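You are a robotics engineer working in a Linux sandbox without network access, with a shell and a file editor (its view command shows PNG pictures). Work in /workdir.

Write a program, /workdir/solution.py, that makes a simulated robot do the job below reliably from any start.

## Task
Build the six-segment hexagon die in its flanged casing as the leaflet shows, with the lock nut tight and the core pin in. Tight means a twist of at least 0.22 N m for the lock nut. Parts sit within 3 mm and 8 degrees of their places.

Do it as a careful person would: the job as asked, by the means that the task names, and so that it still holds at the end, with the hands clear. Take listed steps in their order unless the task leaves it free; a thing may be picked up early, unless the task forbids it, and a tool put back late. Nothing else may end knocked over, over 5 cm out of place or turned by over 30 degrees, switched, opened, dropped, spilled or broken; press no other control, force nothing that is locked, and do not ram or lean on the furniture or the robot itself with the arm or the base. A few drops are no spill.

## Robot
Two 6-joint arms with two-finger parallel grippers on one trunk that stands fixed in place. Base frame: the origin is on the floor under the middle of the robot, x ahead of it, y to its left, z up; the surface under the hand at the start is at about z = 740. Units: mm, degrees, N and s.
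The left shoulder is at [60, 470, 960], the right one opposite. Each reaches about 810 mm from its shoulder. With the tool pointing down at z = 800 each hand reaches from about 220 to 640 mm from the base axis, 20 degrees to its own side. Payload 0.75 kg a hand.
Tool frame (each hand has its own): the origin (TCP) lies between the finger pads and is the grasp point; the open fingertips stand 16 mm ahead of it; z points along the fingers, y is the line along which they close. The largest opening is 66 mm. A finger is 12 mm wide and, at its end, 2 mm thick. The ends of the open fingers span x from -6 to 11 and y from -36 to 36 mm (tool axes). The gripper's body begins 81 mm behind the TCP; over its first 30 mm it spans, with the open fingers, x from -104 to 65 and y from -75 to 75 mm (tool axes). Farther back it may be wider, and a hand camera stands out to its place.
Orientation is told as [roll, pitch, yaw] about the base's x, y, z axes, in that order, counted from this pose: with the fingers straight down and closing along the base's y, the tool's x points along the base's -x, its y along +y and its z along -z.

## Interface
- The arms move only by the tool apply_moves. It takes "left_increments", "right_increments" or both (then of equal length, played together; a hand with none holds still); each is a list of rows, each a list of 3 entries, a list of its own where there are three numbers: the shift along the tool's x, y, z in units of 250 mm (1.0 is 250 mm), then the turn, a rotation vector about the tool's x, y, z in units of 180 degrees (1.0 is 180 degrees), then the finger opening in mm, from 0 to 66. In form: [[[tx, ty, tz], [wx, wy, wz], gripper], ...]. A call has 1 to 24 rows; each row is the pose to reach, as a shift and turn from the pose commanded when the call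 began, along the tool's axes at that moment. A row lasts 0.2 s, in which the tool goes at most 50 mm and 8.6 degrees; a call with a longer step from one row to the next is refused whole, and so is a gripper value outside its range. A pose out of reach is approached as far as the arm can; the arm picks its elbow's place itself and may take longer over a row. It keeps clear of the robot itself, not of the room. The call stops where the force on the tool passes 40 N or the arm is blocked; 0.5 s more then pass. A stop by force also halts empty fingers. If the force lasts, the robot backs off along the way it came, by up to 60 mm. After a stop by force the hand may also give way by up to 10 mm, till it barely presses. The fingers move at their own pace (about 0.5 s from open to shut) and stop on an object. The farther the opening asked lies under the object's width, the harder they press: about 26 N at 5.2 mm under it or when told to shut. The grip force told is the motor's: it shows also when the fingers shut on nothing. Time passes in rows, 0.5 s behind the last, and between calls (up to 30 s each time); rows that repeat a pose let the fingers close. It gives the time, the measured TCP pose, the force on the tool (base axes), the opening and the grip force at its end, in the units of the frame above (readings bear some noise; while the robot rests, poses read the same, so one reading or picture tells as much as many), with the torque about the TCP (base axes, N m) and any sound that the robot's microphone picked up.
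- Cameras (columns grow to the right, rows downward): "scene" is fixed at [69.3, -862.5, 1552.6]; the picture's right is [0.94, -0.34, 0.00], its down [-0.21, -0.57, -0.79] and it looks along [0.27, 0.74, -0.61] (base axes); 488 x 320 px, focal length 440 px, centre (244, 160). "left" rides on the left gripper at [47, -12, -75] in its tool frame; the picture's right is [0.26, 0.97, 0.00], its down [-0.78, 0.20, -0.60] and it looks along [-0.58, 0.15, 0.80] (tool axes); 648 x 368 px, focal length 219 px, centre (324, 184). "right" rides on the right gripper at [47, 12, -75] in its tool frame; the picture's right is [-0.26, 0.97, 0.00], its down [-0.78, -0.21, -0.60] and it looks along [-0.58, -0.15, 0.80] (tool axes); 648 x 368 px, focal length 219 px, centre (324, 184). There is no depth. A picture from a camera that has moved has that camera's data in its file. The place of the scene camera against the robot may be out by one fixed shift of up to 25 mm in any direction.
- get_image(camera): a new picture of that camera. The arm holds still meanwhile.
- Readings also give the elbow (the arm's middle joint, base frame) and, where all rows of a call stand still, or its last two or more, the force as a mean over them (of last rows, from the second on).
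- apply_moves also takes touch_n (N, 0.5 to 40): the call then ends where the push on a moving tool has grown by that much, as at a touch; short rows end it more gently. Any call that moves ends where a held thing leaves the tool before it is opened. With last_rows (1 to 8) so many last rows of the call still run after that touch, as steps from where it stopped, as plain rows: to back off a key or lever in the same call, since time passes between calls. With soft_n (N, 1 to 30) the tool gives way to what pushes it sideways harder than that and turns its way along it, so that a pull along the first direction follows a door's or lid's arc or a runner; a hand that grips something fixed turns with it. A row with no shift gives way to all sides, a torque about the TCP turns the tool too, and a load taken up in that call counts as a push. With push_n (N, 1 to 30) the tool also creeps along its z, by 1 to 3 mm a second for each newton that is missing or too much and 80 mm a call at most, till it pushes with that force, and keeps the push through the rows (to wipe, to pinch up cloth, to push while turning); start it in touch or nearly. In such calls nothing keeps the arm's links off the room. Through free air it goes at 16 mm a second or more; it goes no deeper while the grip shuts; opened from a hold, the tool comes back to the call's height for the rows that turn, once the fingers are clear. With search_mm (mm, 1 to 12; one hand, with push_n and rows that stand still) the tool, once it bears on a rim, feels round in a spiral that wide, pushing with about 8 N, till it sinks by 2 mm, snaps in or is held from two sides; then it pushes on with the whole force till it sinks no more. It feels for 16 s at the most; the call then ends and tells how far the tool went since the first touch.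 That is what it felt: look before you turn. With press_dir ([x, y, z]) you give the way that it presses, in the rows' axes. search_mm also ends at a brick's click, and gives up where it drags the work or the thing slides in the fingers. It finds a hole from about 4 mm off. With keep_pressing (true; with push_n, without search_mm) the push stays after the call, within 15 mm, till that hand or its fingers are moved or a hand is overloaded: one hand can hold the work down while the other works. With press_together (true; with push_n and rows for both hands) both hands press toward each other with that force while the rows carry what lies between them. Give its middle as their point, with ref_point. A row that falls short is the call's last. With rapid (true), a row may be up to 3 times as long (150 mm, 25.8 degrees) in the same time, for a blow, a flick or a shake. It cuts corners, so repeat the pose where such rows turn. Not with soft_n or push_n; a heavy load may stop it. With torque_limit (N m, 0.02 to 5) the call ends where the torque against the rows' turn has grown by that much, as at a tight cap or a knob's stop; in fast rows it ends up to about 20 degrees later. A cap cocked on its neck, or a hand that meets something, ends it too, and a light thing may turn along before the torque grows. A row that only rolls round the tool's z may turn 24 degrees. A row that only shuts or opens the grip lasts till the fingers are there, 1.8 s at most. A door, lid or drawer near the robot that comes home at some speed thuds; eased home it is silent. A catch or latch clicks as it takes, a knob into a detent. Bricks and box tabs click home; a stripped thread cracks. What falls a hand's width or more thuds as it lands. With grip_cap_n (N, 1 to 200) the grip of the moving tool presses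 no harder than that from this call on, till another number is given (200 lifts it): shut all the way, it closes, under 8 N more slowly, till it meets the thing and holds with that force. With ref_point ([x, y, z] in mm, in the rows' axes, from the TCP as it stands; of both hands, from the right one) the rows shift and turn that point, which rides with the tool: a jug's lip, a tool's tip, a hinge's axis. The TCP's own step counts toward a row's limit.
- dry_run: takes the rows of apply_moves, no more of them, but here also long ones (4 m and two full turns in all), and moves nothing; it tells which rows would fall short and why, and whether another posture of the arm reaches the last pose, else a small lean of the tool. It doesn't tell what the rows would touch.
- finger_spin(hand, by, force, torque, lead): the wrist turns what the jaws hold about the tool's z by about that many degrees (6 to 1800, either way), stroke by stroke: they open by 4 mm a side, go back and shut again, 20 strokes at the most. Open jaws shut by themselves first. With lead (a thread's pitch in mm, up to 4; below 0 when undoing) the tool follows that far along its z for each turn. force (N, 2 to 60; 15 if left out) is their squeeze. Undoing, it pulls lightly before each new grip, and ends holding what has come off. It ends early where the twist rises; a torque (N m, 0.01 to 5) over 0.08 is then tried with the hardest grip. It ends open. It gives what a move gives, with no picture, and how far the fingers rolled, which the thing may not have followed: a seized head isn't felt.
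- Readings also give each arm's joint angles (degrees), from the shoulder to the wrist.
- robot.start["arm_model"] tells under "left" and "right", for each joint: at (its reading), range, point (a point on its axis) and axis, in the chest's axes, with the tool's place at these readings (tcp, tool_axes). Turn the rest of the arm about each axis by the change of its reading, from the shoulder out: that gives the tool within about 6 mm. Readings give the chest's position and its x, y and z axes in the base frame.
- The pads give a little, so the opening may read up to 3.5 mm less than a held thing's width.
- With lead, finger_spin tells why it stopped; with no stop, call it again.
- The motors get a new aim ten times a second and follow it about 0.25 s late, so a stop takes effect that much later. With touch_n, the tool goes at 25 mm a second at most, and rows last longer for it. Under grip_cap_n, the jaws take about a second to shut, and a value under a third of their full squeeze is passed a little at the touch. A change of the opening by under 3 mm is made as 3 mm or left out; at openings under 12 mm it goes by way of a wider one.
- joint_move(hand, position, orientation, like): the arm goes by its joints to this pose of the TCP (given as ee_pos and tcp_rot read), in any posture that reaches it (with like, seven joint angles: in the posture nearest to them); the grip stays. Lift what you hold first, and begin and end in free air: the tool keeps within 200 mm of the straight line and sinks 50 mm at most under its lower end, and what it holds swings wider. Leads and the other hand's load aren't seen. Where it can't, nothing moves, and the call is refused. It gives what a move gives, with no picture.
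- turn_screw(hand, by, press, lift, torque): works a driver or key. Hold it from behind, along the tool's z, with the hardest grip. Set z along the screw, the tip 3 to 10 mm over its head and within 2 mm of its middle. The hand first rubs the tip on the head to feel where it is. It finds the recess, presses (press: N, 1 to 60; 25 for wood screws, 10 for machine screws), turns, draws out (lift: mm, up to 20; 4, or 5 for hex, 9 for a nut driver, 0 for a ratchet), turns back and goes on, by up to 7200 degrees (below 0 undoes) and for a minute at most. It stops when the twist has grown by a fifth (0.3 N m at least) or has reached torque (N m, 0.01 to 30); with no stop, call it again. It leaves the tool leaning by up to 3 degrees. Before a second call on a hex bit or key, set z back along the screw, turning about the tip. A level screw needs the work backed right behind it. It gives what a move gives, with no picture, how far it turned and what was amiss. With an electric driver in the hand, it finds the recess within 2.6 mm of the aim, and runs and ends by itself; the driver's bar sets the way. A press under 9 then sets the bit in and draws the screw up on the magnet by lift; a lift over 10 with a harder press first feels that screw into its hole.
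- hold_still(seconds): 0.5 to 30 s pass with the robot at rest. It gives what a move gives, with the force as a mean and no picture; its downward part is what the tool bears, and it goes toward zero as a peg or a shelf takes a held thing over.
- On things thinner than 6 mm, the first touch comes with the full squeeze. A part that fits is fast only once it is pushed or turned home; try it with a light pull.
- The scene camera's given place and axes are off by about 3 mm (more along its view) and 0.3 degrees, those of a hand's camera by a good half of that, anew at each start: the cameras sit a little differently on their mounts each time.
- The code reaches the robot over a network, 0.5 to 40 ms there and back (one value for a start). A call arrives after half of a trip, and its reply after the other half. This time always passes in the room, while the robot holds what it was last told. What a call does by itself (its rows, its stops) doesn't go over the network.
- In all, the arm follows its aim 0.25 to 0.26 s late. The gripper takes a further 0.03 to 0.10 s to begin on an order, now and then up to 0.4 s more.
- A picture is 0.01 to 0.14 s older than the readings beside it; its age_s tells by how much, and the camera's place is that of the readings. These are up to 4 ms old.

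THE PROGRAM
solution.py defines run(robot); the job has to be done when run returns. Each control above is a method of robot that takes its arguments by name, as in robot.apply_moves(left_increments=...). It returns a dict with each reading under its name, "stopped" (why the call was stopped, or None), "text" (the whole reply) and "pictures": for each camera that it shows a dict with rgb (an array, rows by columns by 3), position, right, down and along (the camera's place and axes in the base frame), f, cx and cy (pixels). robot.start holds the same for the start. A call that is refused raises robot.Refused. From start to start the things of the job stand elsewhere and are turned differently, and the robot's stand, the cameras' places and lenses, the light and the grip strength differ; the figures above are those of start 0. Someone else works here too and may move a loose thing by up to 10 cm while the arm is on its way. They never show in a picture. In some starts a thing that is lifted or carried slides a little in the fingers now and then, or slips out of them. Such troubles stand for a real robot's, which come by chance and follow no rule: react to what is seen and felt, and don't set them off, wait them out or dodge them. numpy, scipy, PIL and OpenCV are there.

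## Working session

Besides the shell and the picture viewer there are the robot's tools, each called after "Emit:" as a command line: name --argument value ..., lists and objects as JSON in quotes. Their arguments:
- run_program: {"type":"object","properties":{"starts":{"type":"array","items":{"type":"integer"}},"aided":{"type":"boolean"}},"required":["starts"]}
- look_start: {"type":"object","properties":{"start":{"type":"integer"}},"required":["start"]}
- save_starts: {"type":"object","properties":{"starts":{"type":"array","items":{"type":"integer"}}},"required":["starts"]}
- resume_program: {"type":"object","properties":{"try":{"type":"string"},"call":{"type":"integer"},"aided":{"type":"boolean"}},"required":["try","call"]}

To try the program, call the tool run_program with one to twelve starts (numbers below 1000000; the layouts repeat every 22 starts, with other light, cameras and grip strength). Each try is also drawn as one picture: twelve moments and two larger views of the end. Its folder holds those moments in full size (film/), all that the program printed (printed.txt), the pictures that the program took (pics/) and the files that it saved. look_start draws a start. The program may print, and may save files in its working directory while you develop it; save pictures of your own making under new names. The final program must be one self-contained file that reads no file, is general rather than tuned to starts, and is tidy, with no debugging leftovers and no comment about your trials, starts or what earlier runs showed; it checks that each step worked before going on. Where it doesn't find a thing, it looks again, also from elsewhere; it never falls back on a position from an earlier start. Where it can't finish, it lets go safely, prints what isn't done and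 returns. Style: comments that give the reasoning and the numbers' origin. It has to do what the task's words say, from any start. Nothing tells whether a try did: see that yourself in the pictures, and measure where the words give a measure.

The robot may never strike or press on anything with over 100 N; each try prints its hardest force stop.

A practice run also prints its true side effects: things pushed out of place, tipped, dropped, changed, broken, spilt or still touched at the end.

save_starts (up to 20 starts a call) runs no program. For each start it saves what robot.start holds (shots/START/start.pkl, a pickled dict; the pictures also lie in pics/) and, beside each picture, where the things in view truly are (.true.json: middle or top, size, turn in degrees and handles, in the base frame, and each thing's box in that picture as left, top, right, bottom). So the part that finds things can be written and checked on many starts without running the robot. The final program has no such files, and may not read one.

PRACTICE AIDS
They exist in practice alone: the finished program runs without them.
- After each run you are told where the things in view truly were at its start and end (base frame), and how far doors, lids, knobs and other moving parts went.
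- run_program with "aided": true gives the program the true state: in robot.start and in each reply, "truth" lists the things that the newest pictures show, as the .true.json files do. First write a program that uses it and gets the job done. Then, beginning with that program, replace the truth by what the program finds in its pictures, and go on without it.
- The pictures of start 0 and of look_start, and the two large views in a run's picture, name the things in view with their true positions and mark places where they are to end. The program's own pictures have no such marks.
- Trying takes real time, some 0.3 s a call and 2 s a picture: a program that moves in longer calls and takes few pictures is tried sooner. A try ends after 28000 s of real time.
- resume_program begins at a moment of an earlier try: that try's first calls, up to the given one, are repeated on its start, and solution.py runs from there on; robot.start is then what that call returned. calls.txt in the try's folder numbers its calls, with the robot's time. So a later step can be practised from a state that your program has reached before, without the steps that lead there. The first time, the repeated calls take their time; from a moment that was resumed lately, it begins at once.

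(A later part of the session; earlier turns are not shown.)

```bash
cd /workdir && cat src/50_scene.py src/55_search.py
```

```text
# ---------------------------------------------------------------------------- where things are

WOBBLE = np.array([.6, .6, .6, .15, .15, .15])      # of a hand's pose, from picture to picture
MISFIT = np.array([.15, .15, .15, .3, .3, .3])      # of a part's pose, however sharp the picture
ON_TABLE = np.array([4, 4, .1, .02, .02, 8])


def adjoint(T):
    """Turns a small step in the frame T into one in the frame that T is given in."""
    R, p = T[:3, :3], T[:3, 3]
    return np.block([[R, np.cross(p, R.T).T * RAD], [np.zeros((3, 3)), R]])


class Thing:
    """A part, with its pose relative to what carries it: the table (None), an arm or another part."""

    def __init__(self, kind, local, parent=None, shape=None):
        self.kind, self.local, self.parent = kind, local, parent
        self.shape = shape or SHAPES[kind]
        self.index = None               # of its pose among the scene's unknowns
        self.seat = None                # where it was put in the casing

    def pose(self, view=None):
        if self.parent is None:
            return self.local
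        if isinstance(self.parent, Thing):
            return self.parent.pose(view) @ self.local
        return (view.tool if view and view.arm is self.parent else self.parent.true_pose()) @ self.local

    def middle(self, view=None):
        return apply(self.pose(view), self.shape.middle)


class Scene:
    """One running estimate of the arms' errors and the parts' poses, with their joint covariance.

    A picture tells where a part's edges lie against the camera. The same parts seen from many
    postures thus tell the arms' errors too, which reach 35 mm at the fingertips.
    """

    def __init__(self, arms):
        self.arms, self.things = arms, []
        self.cov = np.diag(np.tile(ARM_SPREAD, len(arms)) ** 2)
        self.index = dict(zip(arms, np.arange(len(self.cov)).reshape(len(arms), -1)))

    def add(self, thing):
        self.things.append(thing)
        thing.index = len(self.cov) + np.arange(6)
        self.cov = np.pad(self.cov, (0, 6))
        self.put(thing, thing.local)
        return thing

    def put(self, thing, local, parent=None, spread=ON_TABLE, frame=None):
        """Starts a thing's estimate afresh."""
        thing.local, thing.parent = local, parent
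        self.cov[thing.index] = self.cov[:, thing.index] = 0
        self.loosen(thing, spread, frame)

    def loosen(self, thing, spread, frame=None):
        """Allows that the thing may have shifted by this much. The spread is along the axes of `frame`,
        a pose in the parent's frame; without one, along the parent's axes at the thing's own place."""
        A = adjoint(inverse(thing.local) @ (pose(thing.local[:3, 3]) if frame is None else frame)) * spread
        self.cov[np.ix_(thing.index, thing.index)] += A @ A.T

    def of_kind(self, kind):
        return [thing for thing in self.things if thing.kind == kind]

    def edges(self, view, thing, others=()):
        """The thing's edge points that the view should show, in the thing's frame and in the picture."""
        T = inverse(view.T) @ thing.pose(view)
        points, tangents = thing.shape.edges(inverse(T)[:3, 3])
        seen = apply(T, points)
        pixels, normals, length = view.project_edges(seen, tangents @ T[:3, :3].T)
        i = np.flatnonzero((seen[:, 2] > 20) & (view.covered[view.at(pixels)] == 0))
        middle = apply(T, thing.shape.middle)
        for other in others:
            back = inverse(other.pose(view)) @ view.T
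            aside = norm(np.cross(apply(inverse(back), other.shape.middle), middle)) / norm(middle)
            if other is not thing and len(i) and aside < other.shape.radius + thing.shape.radius:
                i = i[~other.shape.hides(apply(back, seen[i]), back[:3, 3])]
        return T, points[i], pixels[i], normals[i], length[i]

    def support(self, views, thing):
        """The share of the thing's edges that the pictures bear out, beyond what they would by chance."""
        found, total = 0, 10
        for view in views:
            if 20 < apply(inverse(view.T), thing.middle(view))[2] < 450:
                _, points, pixels, normals, length = self.edges(view, thing, self.things)
                if len(points):
                    offsets, strengths = view.crossings(pixels, normals, 2)
                    found += length @ (strengths * (np.abs(offsets) < 1.1)).max(1)
                    total += length.sum()
        return found / total

    def adjust(self, views, things, widths=(2.5, 1.8, 1.3, 1, .7, .7)):
        """Fits the things' edges to the pictures. Each edge point is drawn to the picture's edges
        near it, within a width (in pixels) that narrows round by round."""
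        n, errors = len(self.cov), len(ARM_SPREAD)
        prior = np.diag(np.r_[np.zeros(n), np.tile(WOBBLE ** -2, len(views))])
        prior[:n, :n] = np.linalg.inv(self.cov)
        total = np.zeros(len(prior))
        by_errors = [np.array([pose_step(inverse(v.tool) @ v.arm.true_pose(v.q, v.arm.errors + d, v.wobble))
                               for d in np.eye(errors) * .1]).T / .1 for v in views]
        for width in widths:
            fits = []
            for k, view in enumerate(views):
                for thing in things:
                    if isinstance(thing.parent, Arm) and thing.parent is not view.arm:
                        continue
                    if not 20 < apply(inverse(view.T), thing.middle(view))[2] < 450:
                        continue
                    T, points, pixels, normals, length = self.edges(view, thing, self.things)
                    if len(points) < 8:
                        continue
                    M = np.zeros((6, len(prior)))       # how the unknowns move the thing against the camera
                    M[:, thing.index] = np.eye(6)
                    if isinstance(thing.parent, Thing):
                        M[:, thing.parent.index] = adjoint(inverse(thing.local))
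                    if thing.parent is not view.arm:
                        by_tool = -adjoint(inverse(thing.pose(view)) @ view.tool)
                        M[:, self.index[view.arm]] = by_tool @ by_errors[k]
                        M[:, n + 6 * k:n + 6 * k + 6] = by_tool
                    outward = (normals * (pixels - view.centre)).sum(1) / view.f
                    push = np.c_[normals, -outward] * view.f / apply(T, points)[:, 2:] @ T[:3, :3]
                    J = np.c_[push, np.cross(points, push) * RAD]
                    # The size of a small part in the fingers tells little about its distance.
                    ray = np.r_[inverse(T)[:3, 3] - thing.shape.middle, 0, 0, 0] * .5 / thing.shape.radius
                    misfit = np.diag(MISFIT ** 2) + np.outer(ray, ray) * (thing.parent is view.arm)
                    # Points count as independent, and good to 0.6 px, from 3 px apart.
                    fits.append((M, J, misfit, np.minimum(length / 3, 1) / .6 ** 2,
                                 *view.crossings(pixels, normals, np.ceil(2.5 * width + 1))))
            step = np.zeros(len(prior))
            for _ in range(4):
                H, g = prior.copy(), -prior @ total
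                for M, J, misfit, share, offsets, strengths in fits:
                    pull = strengths * np.exp(-.5 * ((offsets - (J @ (M @ step))[:, None]) / width) ** 2)
                    weight = share * pull.sum(1) / (pull.sum(1) + .25)
                    goal = (pull * offsets).sum(1) / (pull.sum(1) + 1e-9)
                    h = (J.T * weight) @ J
                    soften = M.T @ np.linalg.inv(np.eye(6) + h @ misfit)
                    H += soften @ h @ M
                    g += soften @ ((J.T * weight) @ goal)
                step = np.linalg.solve(H, g)
            total += step
            for arm in self.arms:
                arm.errors = arm.errors + step[self.index[arm]]
            for thing in self.things:
                thing.local = thing.local @ step_pose(step[thing.index])
            for k, view in enumerate(views):
                view.wobble += step[n + 6 * k:n + 6 * k + 6]
                view.update()
        for view in views:
            if np.array_equal(view.q, view.arm.q):
                view.arm.wobble = view.wobble.copy()
        self.cov = np.linalg.inv(H)[:n, :n]
        self.cov = (self.cov + self.cov.T) / 2

    def rough_out(self, views):
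        """A first estimate of the arms' errors: those at which the pictures agree on where the
        islands on the mat lie. Their middles are about 14 mm above it."""
        islands = [view.islands() for view in views]
        spread = np.tile(ARM_SPREAD[:9], (len(self.arms), 1))

        def places(x):
            errors = dict(zip(self.arms, np.pad(x.reshape(spread.shape) * spread, ((0, 0), (0, len(ARM_SPREAD) - 9)))))
            return [ground(v.arm.true_pose(v.q, errors[v.arm]) @ v.arm.mount, rays, TABLE + 14)
                    for v, (rays, _) in zip(views, islands)]

        x = np.zeros(spread.size)
        for apart, within in ((75, 14), (25, 9), (0, 9), (0, 6)):
            spots, pairs = places(x), []
            distances = [norm(p - v.T[:3, 3], axis=1) for p, v in zip(spots, views)]
            sizes = [np.log(d * np.sqrt(area)) for d, (_, area) in zip(distances, islands)]
            for a in range(len(views)):
                for b in range(a):
                    gaps = spots[a][:, None] - spots[b]
                    i, j = np.nonzero((np.abs(sizes[a][:, None] - sizes[b]) < .35) & (norm(gaps, axis=2) < apart + within)
                                      & (distances[a][:, None] < 450) & (distances[b] < 450))
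                    if apart and len(i):        # keep the largest group of pairs with one gap in common
                        alike = norm(gaps[i, j][:, None] - gaps[i, j], axis=2) < within
                        best = alike[alike.sum(1).argmax()]
                        best &= best.sum() > (2 if apart > 30 else 1)
                        i, j = i[best], j[best]
                    pairs.append((a, i, b, j))

            def misses(x):
                spots = places(x)
                return np.concatenate([(spots[a][i] - spots[b][j])[:, :2].ravel() / 4 for a, i, b, j in pairs])

            # The misses are weighed robustly, the prior is not.
            x = least_squares(lambda x: np.r_[np.arcsinh(misses(x)), x], x, diff_step=None, max_nfev=15).x
        for arm, errors in zip(self.arms, x.reshape(spread.shape) * spread):
            arm.errors[:9] = errors
        for view in views:
            view.update()


# ---------------------------------------------------------------------------- finding parts

BENCH = np.array([[200.0, -440.0], [720.0, 520.0]])     # where a part within the arms' reach can be
WANTED = {"casing": 1, "ejector": 1, "segment": 6, "ring": 1, "nut": 1, "pin": 1}
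BRASS = ("ejector", "pin")
LEAFLET_WIDTH = 420.0
PIN_FOOT = 6.0                      # the pin's hole in the block ends so far above the table


def laid(kind, height, roll=0.0, tilt=90.0):
    """A part on its side with its middle at this height, rolled about its axis."""
    return pose(height * UP, about(1, tilt) @ about(2, roll)) @ pose(-SHAPES[kind].middle)


# The ways a part can lie on the table. A segment lies on its inner face, a flank or its outer face.
LYING = {
    "ejector": [laid("ejector", 6.7)],
    "segment": [laid("segment", 6, 180), laid("segment", 6.2, 120), laid("segment", 6)],
    "pin": [laid("pin", 4.9, tilt=86.8)],
}


def standing(x, y, yaw):
    return pose([x, y, TABLE], about(2, yaw))


def lies(T):
    return bool(abs(T[2, 2]) < .7)


def resting(kind, T):
    """The pose in which a part comes to rest that is let go at T."""
    rest = max([np.eye(4)] + LYING.get(kind, []), key=lambda rest: rest[2, :3] @ T[2, :3])
    turn = T[:3, :3] @ rest[:3, :3].T
    yaw = np.arctan2(turn[1, 0] - turn[0, 1], turn[0, 0] + turn[1, 1]) / RAD
    return standing(*apply(T, SHAPES[kind].middle)[:2], yaw) @ rest


def match(views, shape, poses, shifts, above=0.0):
    """How well the views show the shape at each pose, moved by each shift; 0.25 and more is good.

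    Only edges `above` the table count. Few visible edges lower the score.
    """
    total, count = np.zeros((2, len(poses), len(shifts)), np.float32)
    for view in views:
        middle = apply(poses[0], shape.middle) + shifts.mean(0)
        distance = norm(middle - view.T[:3, 3])
        if distance > 480 or not view.sees(middle + np.r_[shifts[::7] - shifts.mean(0), np.eye(3) * shape.radius,
                                                           -np.eye(3) * shape.radius], 600).any():
            continue
        to_camera, marks = inverse(view.T), view.edge_marks()
        moves = (shifts @ to_camera[:3, :3].T).astype(np.float32)[:, None]
        share = min(1, (300 / distance) ** 2)
        for k, T in enumerate(poses):
            points, tangents = shape.sketch(apply(inverse(T), view.T[:3, 3] - shifts.mean(0)))
            high = apply(T, points)[:, 2] > TABLE + above - 1
            T = to_camera @ T
            points = apply(T, points[high])
            normals = view.project_edges(points + moves.mean(0), tangents[high] @ T[:3, :3].T)[1]
            way = np.rint(np.arctan2(normals[:, 1], normals[:, 0]) * 8 / np.pi).astype(int) % 8
            rows, columns = view.at(view.pixels(points.astype(np.float32) + moves))
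            total[k] += share * marks[way, rows, columns].sum(1, dtype=np.float32)
            count[k] += share * (view.covered[rows, columns] == 0).sum(1)
    return total / (count + 25)


def grid(low, high, step):
    """Shifts over a level rectangle."""
    x, y = np.meshgrid(np.arange(low[0], high[0] + 1e-6, step), np.arange(low[1], high[1] + 1e-6, step), indexing="ij")
    return np.stack([x, y, 0 * x], -1)


def turns(shape, step):
    return np.arange(0, max(shape.period, 1), step)


def sweep(views, shape, rest, low, high, above=0.0, keep=4):
    """The best matches (score, pose) of a shape, posed as `rest` on the table, within a rectangle."""
    spots = grid(low, high, 2.5)
    yaws = turns(shape, 20 if shape.radius < 20 else 10) if rest[2, 2] > .99 else np.arange(0, 360, 12)
    poses = [standing(0, 0, yaw) @ rest for yaw in yaws]
    # Only where the views show some edges is it worth trying the shape.
    middles = spots + apply(poses[0], shape.middle)[2] * UP
    busy, seen = np.zeros((2,) + spots.shape[:2])
    for view in views:
        near = view.sees(middles)
        busy += near * view.busy()[view.spot(middles)]
        seen += near
    worth = maximum_filter(busy > .5 * seen, 13 if 25 < shape.radius < 45 else 3)
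    scores = np.zeros((len(poses),) + worth.shape, np.float32)
    for i in range(0, worth.shape[0], 20):
        for j in range(0, worth.shape[1], 20):
            a, b = np.nonzero(worth[i:i + 20, j:j + 20])
            if len(a):
                scores[:, a + i, b + j] = match(views, shape, poses, spots[a + i, b + j], above)
    best = scores.max(0)
    peaks = np.argwhere((best == maximum_filter(best, 9)) & (best > .08))
    peaks = sorted(peaks.tolist(), key=lambda p: -best[p[0], p[1]])[:keep]
    return [refine(views, shape, pose(spots[i, j]) @ poses[scores[:, i, j].argmax()], 2.5, 12, above) for i, j in peaks]


def refine(views, shape, T, reach, turn, above=0.0):
    """The best match (score, pose) within `reach` and `turn` of T."""
    shifts = grid([-reach] * 2, [reach] * 2, .8 if reach < 5 else 1.25).reshape(-1, 3)
    yaws = np.arange(-turn, turn + 1, 4) if shape.period or T[2, 2] < .99 else [0]
    poses = [pose(T[:3, 3], about(2, yaw) @ T[:3, :3]) for yaw in yaws]
    scores = match(views, shape, poses, shifts, above)
    k, i = np.unravel_index(scores.argmax(), scores.shape)
    return scores[k, i], pose(shifts[i]) @ poses[k]


def find_mat(views):
    """The green mat's outline, and the pose of the leaflet's lower edge (x points behind it):
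    a line with green before it and none behind."""
    spots = grid((180, -440), (800, 560), 4) + TABLE * UP
    green, seen = np.zeros((2,) + spots.shape[:2])
    for view in views:
        near = view.sees(spots, 600)
        green += near * view.mat()[view.spot(spots)]
        seen += near
    green = (green / np.maximum(seen, 1)).astype(np.float32)
    _, labels, stats, _ = cv2.connectedComponentsWithStats((green > .5).astype(np.uint8))
    if len(stats) < 2:
        raise Trouble("the mat is not in sight")
    mat = ConvexHull(spots[labels == 1 + stats[1:, cv2.CC_STAT_AREA].argmax()][:, :2]).equations
    along = np.arange(-LEAFLET_WIDTH / 2, LEAFLET_WIDTH / 2, 6)
    middles, best = grid((590, -200), (750, 330), 4).reshape(-1, 3), (-np.inf, None)
    for yaw in range(-20, 21):
        score = 0
        for ahead, weight in ((-6, 1), (6, -1), (20, -1)):
            line = middles[:, None] + np.c_[0 * along + ahead, along, 0 * along] @ about(2, yaw).T
            cells = ((line - spots[0, 0])[..., 1::-1] / 4).astype(np.float32)
            score = score + weight * cv2.remap(green, cells, None, cv2.INTER_LINEAR).mean(1)
        best = max(best, (score.max(), standing(*middles[score.argmax(), :2], yaw)), key=lambda b: b[0])
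    return mat, best[1]


def on_mat(mat, points):
    """How far inside the mat's outline these points lie."""
    return -(points[..., :2] @ mat[:, :2].T + mat[:, 2]).max(-1)


def leaflet_gap(leaflet, points):
    """How far these points stay clear of the leaflet, which leans back by 35 degrees."""
    x, y, z = apply(inverse(leaflet), points).T
    return np.maximum(z * np.sin(35 * RAD) - x * np.cos(35 * RAD), np.abs(y) - LEAFLET_WIDTH / 2 - 10)


def brassiness(views, shape, T):
    """The share of a shape's upper body that shows yellow or brown."""
    top = shape.hull[shape.hull[:, 2] == shape.height].mean(0)
    points = apply(T, top - np.linspace(1, 11, 6)[:, None] * UP + np.array([[2, 0, 0], [0, 2, 0], [-2, 0, 0], [0, -2, 0]])[:, None])
    votes = [np.zeros(1)]
    for view in views:
        colours = np.log(view.rgb[view.spot(points)][view.sees(points, 400)] + 8.0)
        votes.append((colours[:, 0] - colours[:, 2] > .4) & (colours[:, 0] > colours[:, 1]))
    return np.concatenate(votes).mean()
```

```bash
cd /workdir && cat src/70_bench.py; cat dev/an13.py
```

```text
# ---------------------------------------------------------------------------- looking round

# Where the left hand takes the first pictures (x, y, z, yaw, lean); the right one mirrors it.
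# The postures differ a lot, since that is what shows the arm's errors.
SURVEY = [(290, 230, 950, 0, -5), (390, 220, 950, 0, 0), (490, 170, 940, 0, 12), (520, 300, 910, 10, 20),
          (540, 110, 900, -20, 35), (440, 260, 930, 80, 0), (420, 150, 930, -80, 0), (380, 50, 920, -70, 8),
          (330, 60, 900, -20, 5)]
TALLEST = 72.0                      # the standing core pin; the kits beside the mat are no taller
# Shares of a part's edges that must show: to be found from afar, from close by, and to be still there.
SURE, SEEN, THERE = .66, .45, .33


class Bench:
    """The work place as the robot knows it: looking, searching and getting about."""

    def __init__(self, robot):
        self.robot = robot
        self.arms = [Arm(robot, "left"), Arm(robot, "right")]
        self.scene = Scene(self.arms)
        self.mat = self.leaflet = None
        self.lost = []                  # parts that are not where they were thought to be
        self.busy = set(self.arms)      # the arms that are not parked
        self.mirages = []               # what looked like a part from afar and was none

    def look(self, arm):
        return View(arm, self.robot.get_image(camera=arm.name)["pictures"][arm.name])

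    # -- getting about

    def tops(self, a, b, within):
        """Height of the tallest thing near the line from a to b."""
        top = TABLE + TALLEST * any(p[2] < TABLE + 120 and on_mat(self.mat, p) < -10 for p in (a, b))
        for thing in self.scene.things:
            if not isinstance(thing.parent, Arm) and off_line(thing.middle(), a, b) < within + thing.shape.radius:
                top = max(top, apply(thing.pose(), thing.shape.hull)[:, 2].max())
        return top

    def over(self, arm, T, top):
        """T, raised till the hand and what it holds clear this height, and drawn in to be in reach."""
        points = np.concatenate(gripper(arm.grip) + [apply(t.local, t.shape.hull) for t in [arm.held] if t])
        lift = max(top + 16 - apply(T, points)[:, 2].min(), 0)
        inward = (arm.shoulder - T[:3, 3]) * [1, 1, 0]
        for back in range(0, 120, 6):
            high = pose(lift * UP + back * inward / norm(inward)) @ T
            if arm.joints_for(high, 8) is not None:
                return high
        raise Trouble("out of the %s arm's reach" % arm.name)

    def travel(self, arm, T):
        """Up, across and down to T, with the other arm out of the way."""
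        for other in self.busy - {arm}:
            self.park(other)
        self.busy.add(arm)
        now = arm.true_pose()
        top = self.tops(now[:3, 3], T[:3, 3], 75)
        for extra in range(0, 121, 15):     # as low as the gripper's body allows all along the way
            stops = [self.over(arm, P, top + extra) for P in (now, T)]
            way = [arm.true_pose(q) for q in arm.line(*map(arm.joints_for, stops))]
            if all(self.clearance(P, arm.grip, arm.held) > 12 for P in way):
                break
        for stop in stops + [T]:
            if norm(arm.miss(stop)) > (1 if stop is T else 6):
                arm.move(stop, 120 if arm.held else 200)

    def park(self, arm):
        """The hand waits high up at its own side."""
        if arm.true_pose()[2, 3] < TABLE + 120:
            arm.move(self.over(arm, arm.true_pose(), TABLE + 90))
        arm.move(pose([260, arm.side * 430, 1000], tool_axes(0)))
        self.busy.discard(arm)

    def clearance(self, T, opening, but):
        """The gap between the gripper at T and the table, the leaflet and all things `but` one.
        The fingertips may come right down to the table."""
        pieces = [apply(T, piece) for piece in gripper(opening)]
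        body = np.concatenate(pieces[:-2])
        gap = body[:, 2].min() - TABLE if pieces[-1][:, 2].min() > TABLE else 0
        if self.leaflet is not None:
            gap = min(gap, leaflet_gap(self.leaflet, np.concatenate(pieces)).min() - 5)
            off_mat = body[on_mat(self.mat, body) < -40]
            gap = min(gap, off_mat[:, 2].min(initial=np.inf) - TABLE - TALLEST + 10)
        points = [apply(inverse(T) @ t.pose(), t.shape.points[::4]) for t in self.scene.things
                  if t is not but and not isinstance(t.parent, Arm) and norm(t.middle() - T[:3, 3]) < 260]
        for faces in gripper_faces(opening) if points and gap > 0 else []:
            gap = min(gap, (np.concatenate(points) @ faces[:, :3].T + faces[:, 3]).max(1).min())
        return gap

    # -- looking

    def look_from(self, arm, T):
        self.travel(arm, T)
        if arm.grip < 66 and not arm.held:
            arm.fingers(66)
        return self.look(arm)

    def survey(self, shift=0):
        return [self.look_from(arm, pose([x - shift, arm.side * (y + shift), z], tool_axes(arm.side * (yaw + shift), lean)))
                for arm in self.arms for x, y, z, yaw, lean in SURVEY]

    def get_bearings(self):
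        """Takes the first pictures; finds the cameras' mounts, the arms' errors and the parts."""
        for arm in self.arms:
            arm.resync()
            self.park(arm)
        views = self.survey()
        for arm in self.arms:
            fit_mount(arm, [view for view in views if view.arm is arm])
        self.scene.rough_out(views)
        self.mat, self.leaflet = find_mat(views)
        # The plainest finds settle the arms' errors. The rest are then easier to see.
        for score, kind, T in self.candidates(views, *BENCH, lying=False):
            if score > .3 and on_mat(self.mat, T[:3, 3]) > 5 and self.is_news(kind, T):
                self.scene.add(Thing(kind, T))
        self.scene.adjust(views, self.scene.things)
        self.scene.things = [thing for thing in self.scene.things if self.scene.support(views, thing) > SURE]
        self.mat, self.leaflet = find_mat(views)
        self.take_stock(views, *BENCH)

    def missing(self):
        return [kind for kind, count in WANTED.items() if len(self.scene.of_kind(kind)) < count]

    def is_news(self, kind, T):
        """Whether such a part is missing, and there is room for it at T."""
        shape = SHAPES[kind]
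        middle = apply(T, shape.middle)
        taken = any(norm((thing.middle() - middle)[:2]) < .45 * (thing.shape.radius + shape.radius)
                    for thing in self.scene.things
                    if not isinstance(thing.parent, Arm) and (kind, thing.kind) != ("pin", "block"))
        known = any(kind == other and norm(middle - place) < 8 for other, place in self.mirages)
        return kind in self.missing() and not taken and not known and leaflet_gap(self.leaflet, T[None, :3, 3])[0] > 5

    def candidates(self, views, low, high, lying=True):
        """Matches (score, kind, pose) for the missing parts within a rectangle, the best first."""
        found = []
        for kind in self.missing():
            shape, lift = SHAPES[kind], PIN_FOOT * (kind == "pin")
            for rest in [pose(lift * UP)] + LYING.get(kind, []) * lying:
                hidden = SHAPES["block"].height if lift and rest[2, 2] > .99 else 0
                for score, T in sweep(views, shape, rest, low, high, hidden, WANTED[kind] + 5):
                    # Brass in the shade may look dark, but steel never looks yellow.
                    brass = brassiness(views, shape, T) > .4
                    found.append((score - .08 * (brass != (kind in BRASS)) * (1 + brass), kind, T))
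        return sorted(found, key=lambda find: -find[0])

    def take_stock(self, views, low, high):
        """Looks into the likeliest matches for the missing parts."""
        for score, kind, T in self.candidates(views, low, high)[:14]:
            if score > .17 and self.is_news(kind, T):
                self.inspect(views, self.scene.add(Thing(kind, T)))
        for pin in self.scene.of_kind("pin"):
            if pin.parent is None and not lies(pin.local) and not self.scene.of_kind("block"):
                self.find_block(views, pin)

    def find_block(self, views, pin):
        """The block is only in the way. The pin stands 21 mm off its middle."""
        shape, foot = SHAPES["block"], pin.local[:3, 3] * [1, 1, 0] + TABLE * UP
        poses = [pose(foot, about(2, yaw)) @ pose([-21, 0, 0]) for yaw in range(0, 360, 3)]
        scores = match(views, shape, poses, grid((-2, -2), (2, 2), 1).reshape(-1, 3)).max(1)
        self.scene.adjust(views, [self.scene.add(Thing("block", poses[scores.argmax()]))])

    def inspect(self, views, thing):
        """Keeps a find if these pictures leave no doubt; else closer ones tell what is there, if anything."""
        self.scene.adjust(views, [thing])
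        support, place = self.scene.support(views, thing), thing.middle()
        if support > SURE and not lies(thing.local):
            return
        close = self.look_at(place, 75, (0, 50, -50)) if support > .3 else []
        self.scene.things.remove(thing)
        for _, kind, T in self.candidates(close, place[:2] - 15, place[:2] + 15)[:1] if close else []:
            if self.is_news(kind, T):
                find = self.scene.add(Thing(kind, T))
                if self.confirm(close, find) > SEEN:
                    return
                self.scene.things.remove(find)
        self.mirages.append((thing.kind, place))

    def look_at(self, point, distance, sides):
        """Pictures of a point from about this far before the fingers, from several sides."""
        views = []
        arm = min(self.arms, key=lambda arm: norm(point - arm.shoulder) + 40 * (arm not in self.busy))
        for side in sides:
            for lean in range(0, 61, 10):
                outward = heading(point - arm.shoulder)
                R = about(2, outward) @ about(1, -lean) @ about(2, -side * arm.side * np.sign(outward * arm.side + .1)) @ DOWN
                T = pose(point + 20 * UP - distance * R[:, 2], R)
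                if arm.joints_for(T, 15) is not None and self.clearance(T, 66, None) > 12:
                    views.append(self.look_from(arm, T))
                    break
        return views

    def confirm(self, views, thing):
        """Fits a thing on the table, and its neighbours, to close pictures. Gives its support."""
        hidden = SHAPES["block"].height if thing.kind == "pin" and thing.local[2, 2] > .99 else 0
        _, T = refine(views, thing.shape, thing.pose(), 9, 16, hidden)
        if norm(apply(T, thing.shape.hull) - apply(thing.pose(), thing.shape.hull), axis=1).max() > 3:
            self.scene.put(thing, T)
        else:
            self.scene.loosen(thing, [1.5, 1.5, 0, 0, 0, 3])
        near = [t for t in self.scene.things if norm(t.middle() - thing.middle()) < 160]
        self.scene.adjust(views, near)
        return self.scene.support(views, thing)

    def forget(self, thing):
        """A part is not where it was thought to be. The casing is kept for the sake of what is in it."""
        self.lost.append((thing.kind, thing.middle() * [1, 1, 0] + TABLE * UP))
        if thing.kind != "casing":
            block = self.scene.of_kind("block") * (thing.kind == "pin" and thing.parent is None and not lies(thing.local))
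            self.scene.things = [t for t in self.scene.things if t not in [thing] + block]

    def searches(self, near):
        """Pictures, and the rectangle to search in them: first round a place, then all over the bench
        from ever new viewpoints."""
        if near is not None:
            yield self.look_at(near, 190, (0, 55, -55)), np.maximum(near[:2] - 140, BENCH[0]), np.minimum(near[:2] + 140, BENCH[1])
        for shift in (0, 25, -15):
            yield (self.survey(shift), *BENCH)

    def seek(self, kind, near=None):
        """Looks for a part that has been moved, dropped or overlooked."""
        self.mirages = []
        for views, low, high in self.searches(near):
            if kind == "casing" and kind not in self.missing():
                if self.find_casing(views, low, high):
                    return
                continue
            self.scene.adjust(views, self.scene.things)
            self.take_stock(views, low, high)
            if kind not in self.missing():
                return
        raise Trouble("can't find the " + kind)

    def find_casing(self, views, low, high):
        """Finds the casing again. Of its two ways round, that nearer to the last one is taken."""
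        casing = self.scene.of_kind("casing")[0]
        before = casing.local
        for _, T in sweep(views, casing.shape, np.eye(4), low, high, keep=2):
            self.scene.put(casing, T @ pose(R=about(2, 180 * (T[:3, 0] @ before[:3, 0] < 0))))
            close = self.look_at(casing.middle(), 90, (0, 50))
            if close and self.confirm(close, casing) > SEEN:
                return True
        self.scene.put(casing, before)
        return False
# offline: get_bearings on stored surveys; close looks are not available
exec(open('/workdir/dev/lib.py').read())
import re
def fulltruth(s):
    tr=[t for t in truth(s) if t[0] in SHAPES]
    return tr
def bear(s,verbose=True):
    R,arms,views=survey(s); job=Job(R); job.arms=arms; job.scene=Scene(arms); tr=fulltruth(s)
    for a in arms: a.resync=lambda:None
    job.park=lambda a:None; job.survey=lambda shift=0:views; looks=[]
    def look_at(p,d,sides): looks.append(p); return []
    job.look_at=look_at; t0=time.time(); msgs=[]
    insp=job.inspect
    def inspect(v,thing):
        n=len(looks); insp(v,thing); m=thing.middle(); near=min(tr,key=lambda t:norm(t[1]-m))
        ok=near[0]==thing.kind and norm(near[1]-m)<22
        msgs.append('%s%s%s%.2f%s'%(thing.kind[:3],'L'*lies(thing.local),'+' if ok else '!(%d,%d)'%tuple(m[:2]),job.scene.support(v,thing),'c'*(len(looks)>n)))
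        if ok and thing not in job.scene.things and len(looks)>n: job.scene.things.append(thing); job.mirages.pop()
    job.inspect=inspect; stock=job.take_stock
    def take_stock(*a): msgs.append('first %d |'%len(job.scene.things)); stock(*a)
    job.take_stock=take_stock
    job.get_bearings()
    bad=[(t.kind,t.middle().round().tolist()) for t in job.scene.things if not any(k==t.kind and norm(c-t.middle())<22 for k,c,_,_ in tr)]
    sup=[job.scene.support(views,t) for t in job.scene.things]
    print(s,'%.0fs'%(time.time()-t0),' '.join(msgs),'MISSING %s'%job.missing() if job.missing() else '','UNKNOWN %s'%bad if bad else '','sup %.2f %.2f'%(min(sup),np.median(sup)),'leaf (%d,%d) %d'%(*job.leaflet[:2,3],heading(job.leaflet[:3,0])),flush=True)
    return job,views,tr
if __name__=='__main__':
    for s in map(int,sys.argv[1:]): bear(s)
```

```bash
cd /workdir && cat src/60_grips.py src/80_hands.py
```

```text
# ---------------------------------------------------------------------------- grips

def box(x, y, z):
    return np.array([[a, b, c] for a in x for b in y for c in z], float)


PAD = np.array([3.5, 0, 12])        # the point of the tool frame that the fingertips close on
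# The gripper's body as the other hand's camera shows it: the fingers' rail, the camera, and a bracket.
BODY = [box((-22, 32), (-76, 76), (-81, -130)),
        np.array([[x, y, z] for x, z in ((30, -81), (47, -72), (66, -84), (66, -120), (30, -120)) for y in (-30, 30)], float),
        box((-105, -20), (-28, 28), (-100, -150))]
# For each part: the directions that the fingers may close along, the width there, the heights of the
# holds for carrying, that of the hold for building, and the most that the tool may lean in building.
# Ejector and segment are built in held so high that the fingers stay above what is in the casing already.
HOLDS = {
    "casing": (range(0, 180, 15), 50, [31.5], 31.5, 0),
    "ejector": (range(0, 180, 60), 13, [27, 38], 33, 20),
    "segment": ([0], 12, [20, 27], 26.8, 10),
    "ring": (range(0, 180, 15), 49, [10.5], 10.5, 10),
    "nut": (range(0, 180, 15), 58, [18], 18, 0),
    "pin": ([90], 12, [61], 61, 55),
}
WEIGHTS = {"ejector": .4, "segment": .7, "ring": .7, "nut": 2.5, "pin": .3}     # N, from their volumes


def pinch(point, closing, lean, pad=PAD):
    """The tool's pose that closes on a point along this heading."""
    R = tool_axes(closing + 90, lean)
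    return pose(point - R @ pad, R)


class Grip:
    """A way to hold a part: the tool's pose in the part's frame, and the width between the pads."""

    def __init__(self, tool, width, cost):
        self.tool, self.width, self.cost = tool, width, cost
        self.opening = min(round(width) + 16, 66)


def grips(thing, to_build):
    """All grips on a part as it rests. A leaning tool reaches farther."""
    directions, width, heights, height, most = HOLDS[thing.kind]
    if lies(thing.pose()):
        return lying_grips(thing) if thing.kind == "pin" or not to_build else []
    ways = [(np.zeros(3), closing, width, 0) for closing in directions]
    if thing.kind == "segment" and not to_build:        # by one flank and the edge across from it
        ways += [(np.array([1.4, 2.65 * side, 0]), 60 * side, 18.4, .5) for side in (1, -1)]
    if thing.kind == "ejector" and not to_build:        # across its corners
        ways += [(np.zeros(3), closing + 30, 14.5, 1.5) for closing in directions]
    pad = PAD * [thing.kind != "nut", 1, 1]     # the nut must be on the axis that the wrist rolls about
    return [Grip(pinch(point + z * UP, closing + flip, lean, pad), width, cost + abs(lean) / 12 + k)
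            for point, closing, width, cost in ways for flip in (0, 180)
            for k, z in enumerate([height] if to_build else heights)
            for lean in (range(-most, most + 1, 5) if to_build else range(-60, 61, 5))]


def lying_grips(thing):
    """Level pinches with the fingertips close to the table. As the tool swings over, a pinch across
    the part stands it up, and one on its two ends rolls it. A segment squirts out of the first kind
    unless it lies on its inner face, with its widest edges on top."""
    T, shape, ways, found = thing.pose(), thing.shape, [], []
    axis = heading(T[:3, 2])
    if thing.kind != "segment" or T[2, 0] > .9:
        width = np.ptp(shape.hull @ T[:3, :3].T @ about(2, axis)[:, 1])
        ways.append((apply(T, (shape.height - 8) * UP), axis + 90, width))
    if thing.kind != "pin":
        ways.append((thing.middle(), axis, shape.height))
    for point, closing, width in ways:
        for flip in (0, 180):
            for lean in range(-55, 56, 5):
                tool = pinch(point, closing + flip, lean)
                tool = raised(tool, TABLE + 1.3 - apply(tool, FEELER)[:, 2].min())
                found.append(Grip(inverse(T) @ tool, width, abs(lean) / 60))
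    return found


def gripper(opening):
    """The gripper's convex pieces, as corners in the tool frame; the fingers come last."""
    return BODY + [on_finger(hull, side, opening) for hull in (FINGER_ROOT, FEELER) for side in (1, -1)]


@functools.lru_cache
def gripper_faces(opening):
    return [ConvexHull(piece).equations for piece in gripper(opening)]


# ---------------------------------------------------------------------------- picking and placing

IN_HAND = np.array([.9, .3, 1.2, .6, 1.5, .6])     # the pads fix all but two shifts and one turn
SLIDING = np.array([.4, .15, .8, .3, 1, .3])        # what may change between two pictures
SEATED = np.array([.4, .4, .2, .8, .8, 1.5])        # a part's play in its seat
COMFORT, LIMIT = 555, 580           # strains; at full stretch, 606, a joint's play moves the hand by 5 mm


class Hands(Bench):
    """Taking parts up, seeing how they sit in the fingers, and setting them down."""

    def ease(self, arm, T):
        """How comfortably the arm works at these poses and just above: 0 at best, infinite if it can't."""
        q, strain = arm.readings(T)
        cost = (np.maximum(strain - COMFORT, 0) / 25) ** 2 + np.maximum(np.abs(q[..., 5]) - 60, 0) / 100
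        steep = T[..., 2, 2] < -.48     # flatter than 61 degrees, the gripper's body is on the table
        return np.where(steep & (np.maximum(strain, arm.readings(raised(T, 35))[1]) < 594), cost, np.inf)

    def plan(self, thing, places, to_build):
        """The best (cost, arm, grip, place) to bring a thing to a place, or None.
        `places` gives, for each arm, poses and their costs."""
        choices, best = grips(thing, to_build), (np.inf,)
        tools = np.array([grip.tool for grip in choices]).reshape(-1, 4, 4)
        for arm in self.arms:
            take = self.ease(arm, thing.pose() @ tools) + [grip.cost + .3 * (arm not in self.busy) for grip in choices]
            poses, costs = places[arm]
            fit = np.flatnonzero(take < np.inf)
            totals = take[fit, None] + self.ease(arm, poses @ tools[fit, None]) + costs
            for i in np.argsort(totals.min(1, initial=np.inf))[:150]:
                grip, T = choices[fit[i]], thing.pose() @ tools[fit[i]]
                if totals[i].min(initial=np.inf) >= best[0]:
                    break
                gap = min(self.clearance(P, grip.opening, thing) for P in (T, self.stand_off(T)))
                for k in np.argsort(totals[i])[:20 * (gap > 3)]:
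                    cost = totals[i, k] + max(12 - gap, 0) / 5
                    if cost < best[0] and (to_build or self.clearance(poses[k] @ grip.tool, grip.opening, thing) > 8):
                        best = cost, arm, grip, poses[k]
        return best if best[0] < np.inf else None

    @staticmethod
    def stand_off(T, distance=38):
        """Before and above a grip, where the camera has the part in full view."""
        return raised(T @ pose([0, 0, -distance * .8]), distance * .2)

    def grasp(self, arm, thing, grip):
        """Closes the fingers on a thing, after two close looks at it."""
        self.travel(arm, self.stand_off(thing.pose() @ grip.tool))
        arm.fingers(grip.opening)
        for distance in (38, 20):
            arm.settle(self.stand_off(thing.pose() @ grip.tool, distance), 2.5, 2)
            self.behold(arm, thing)
        T = thing.pose() @ grip.tool
        arm.settle(self.stand_off(T, 14), 1.5, 2)
        arm.move(T, 30, free=False)
        if norm(arm.miss(T)[:3]) < 5:       # else a finger has landed on something
            arm.settle(T, .9, 4)
        if norm(arm.miss(T)[:3]) < 2.5:
            arm.fingers(0)
        if arm.grip or abs(arm.opening + 1.5 - grip.width) > 3:      # the pads give by 1.5 mm
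            arm.fingers(grip.opening)
            arm.move(self.stand_off(T), 60, free=False)
            if lies(thing.pose()):      # it may lie on another face than it seemed to
                self.forget(thing)
            raise Trouble("the fingers did not get round the " + thing.kind)

    def pick(self, arm, thing, grip):
        self.grasp(arm, thing, grip)
        T = thing.pose() @ grip.tool
        self.attach(arm, thing, grip)
        arm.move(raised(T, 28), 50, free=thing.kind != "pin")

    def behold(self, arm, thing):
        if self.confirm([self.look(arm)], thing) < THERE:
            self.forget(thing)
            raise Trouble("the %s is not where it was" % thing.kind)

    def attach(self, arm, thing, grip):
        """The closing pads centre the part and turn it parallel to them."""
        slip = pose_step(pose(-PAD) @ inverse(arm.true_pose()) @ thing.pose() @ grip.tool @ pose(PAD))
        local = pose(PAD) @ step_pose(slip * [1, 0, 1, 0, 1, 0]) @ pose(-PAD) @ inverse(grip.tool)
        self.scene.put(thing, local, arm, IN_HAND, pose(PAD))
        arm.held, arm.width = thing, arm.opening
        arm.doubt[:, 0, 0] += (SAG * WEIGHTS[thing.kind] / 25) ** 2

    def check_hold(self, arm):
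        if arm.opening < arm.width - 3:
            raise Trouble("the %s has slipped out" % arm.held.kind)

    def fit_held(self, view):
        """Finds how the part sits in the fingers now. Many poses along the line of sight look alike,
        so the likeliest counts: no change, or else a slide the way its weight pulls."""
        arm, thing = view.arm, view.arm.held
        self.check_hold(arm)
        down = -view.tool[2, :3] * [1, 0, 1]
        down /= norm(down)
        along, across = grid((-5, -4), (12, 4), .67).reshape(-1, 3).T[:2]
        slides = np.outer(along, down) + np.outer(across, np.cross(down, [0, 1, 0]))
        angles = np.arange(-20, 21, 2.0)
        turned = [pose(PAD, about(1, a)) @ pose(-PAD) @ thing.local for a in angles]
        scores = match([view], thing.shape, [view.tool @ T for T in turned], slides @ view.tool[:3, :3].T, -np.inf)
        scores -= np.maximum(.008 * along, -.015 * along) + .02 * np.abs(across) + .006 * np.abs(angles[:, None])
        k, i = np.unravel_index(scores.argmax(), scores.shape)
        local = pose(slides[i]) @ turned[k]
        if norm(apply(local, thing.shape.hull) - apply(thing.local, thing.shape.hull), axis=1).max() > 2:
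            self.scene.put(thing, local, arm, IN_HAND, pose(PAD))
        else:
            self.scene.loosen(thing, SLIDING, pose(PAD))

    def release(self, arm, local, parent=None, play=16):
        """Opens the fingers by `play`; the part is then expected at `local`."""
        thing, arm.held = arm.held, None
        self.scene.put(thing, local, parent, SEATED if parent else ON_TABLE)
        arm.doubt[:, 0, 0] += (SAG * WEIGHTS[thing.kind] / 25) ** 2
        arm.fingers(min(arm.opening + 1.5 + play, 66))

    def set_down(self, arm, place):
        """Puts the held part on the table."""
        thing = arm.held

        def tool(height):
            return raised(place, height) @ inverse(thing.local)

        self.travel(arm, tool(15))
        view = self.look(arm)
        self.fit_held(view)
        self.scene.adjust([view], [t for t in self.scene.things if norm(t.middle() - thing.middle()) < 160])
        arm.move(tool(6), 40)
        arm.settle(tool(6), 2, 2)
        for depth in (1.5, 4, 7):       # till the table holds the hand up
            arm.move(tool(-depth), 20, free=False)
            if arm.miss(tool(-depth))[2] < -1.2:
                break
        self.check_hold(arm)
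        arm.move(arm.true_pose(), 20, free=False)
        self.release(arm, resting(thing.kind, thing.pose()))
        arm.move(self.over(arm, self.stand_off(arm.true_pose()), TABLE), 60)
        self.behold(arm, thing)

    def free_spots(self, thing, room):
        """Points of the mat that have this much room round them."""
        spots = grid((240, -320), (560, 340), 12).reshape(-1, 3) + TABLE * UP
        gap = on_mat(self.mat, spots) + room - thing.shape.radius + 8
        for other in self.scene.things:
            if other is not thing and not isinstance(other.parent, Arm):
                points = apply(other.pose(), other.shape.hull)[:, :2]
                gap = np.minimum(gap, norm(spots[:, None, :2] - points, axis=2).min(1))
                gap[norm((spots - other.middle())[:, :2], axis=1) < .6 * other.shape.radius] = 0
        return spots[gap > room], gap[gap > room] - room

    def strain(self, arm, points, height=55):
        """The arm's strain with the fingers upright over these points."""
        T = np.tile(pose(R=tool_axes(0)), np.shape(points)[:-1] + (1, 1))
        T[..., :3, 3] = points * [1, 1, 0] + (TABLE + height) * UP
        return np.minimum(arm.readings(T)[1], 606) + np.maximum(norm(T[..., :3, 3] - arm.shoulder, axis=-1) - 630, 0)
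```

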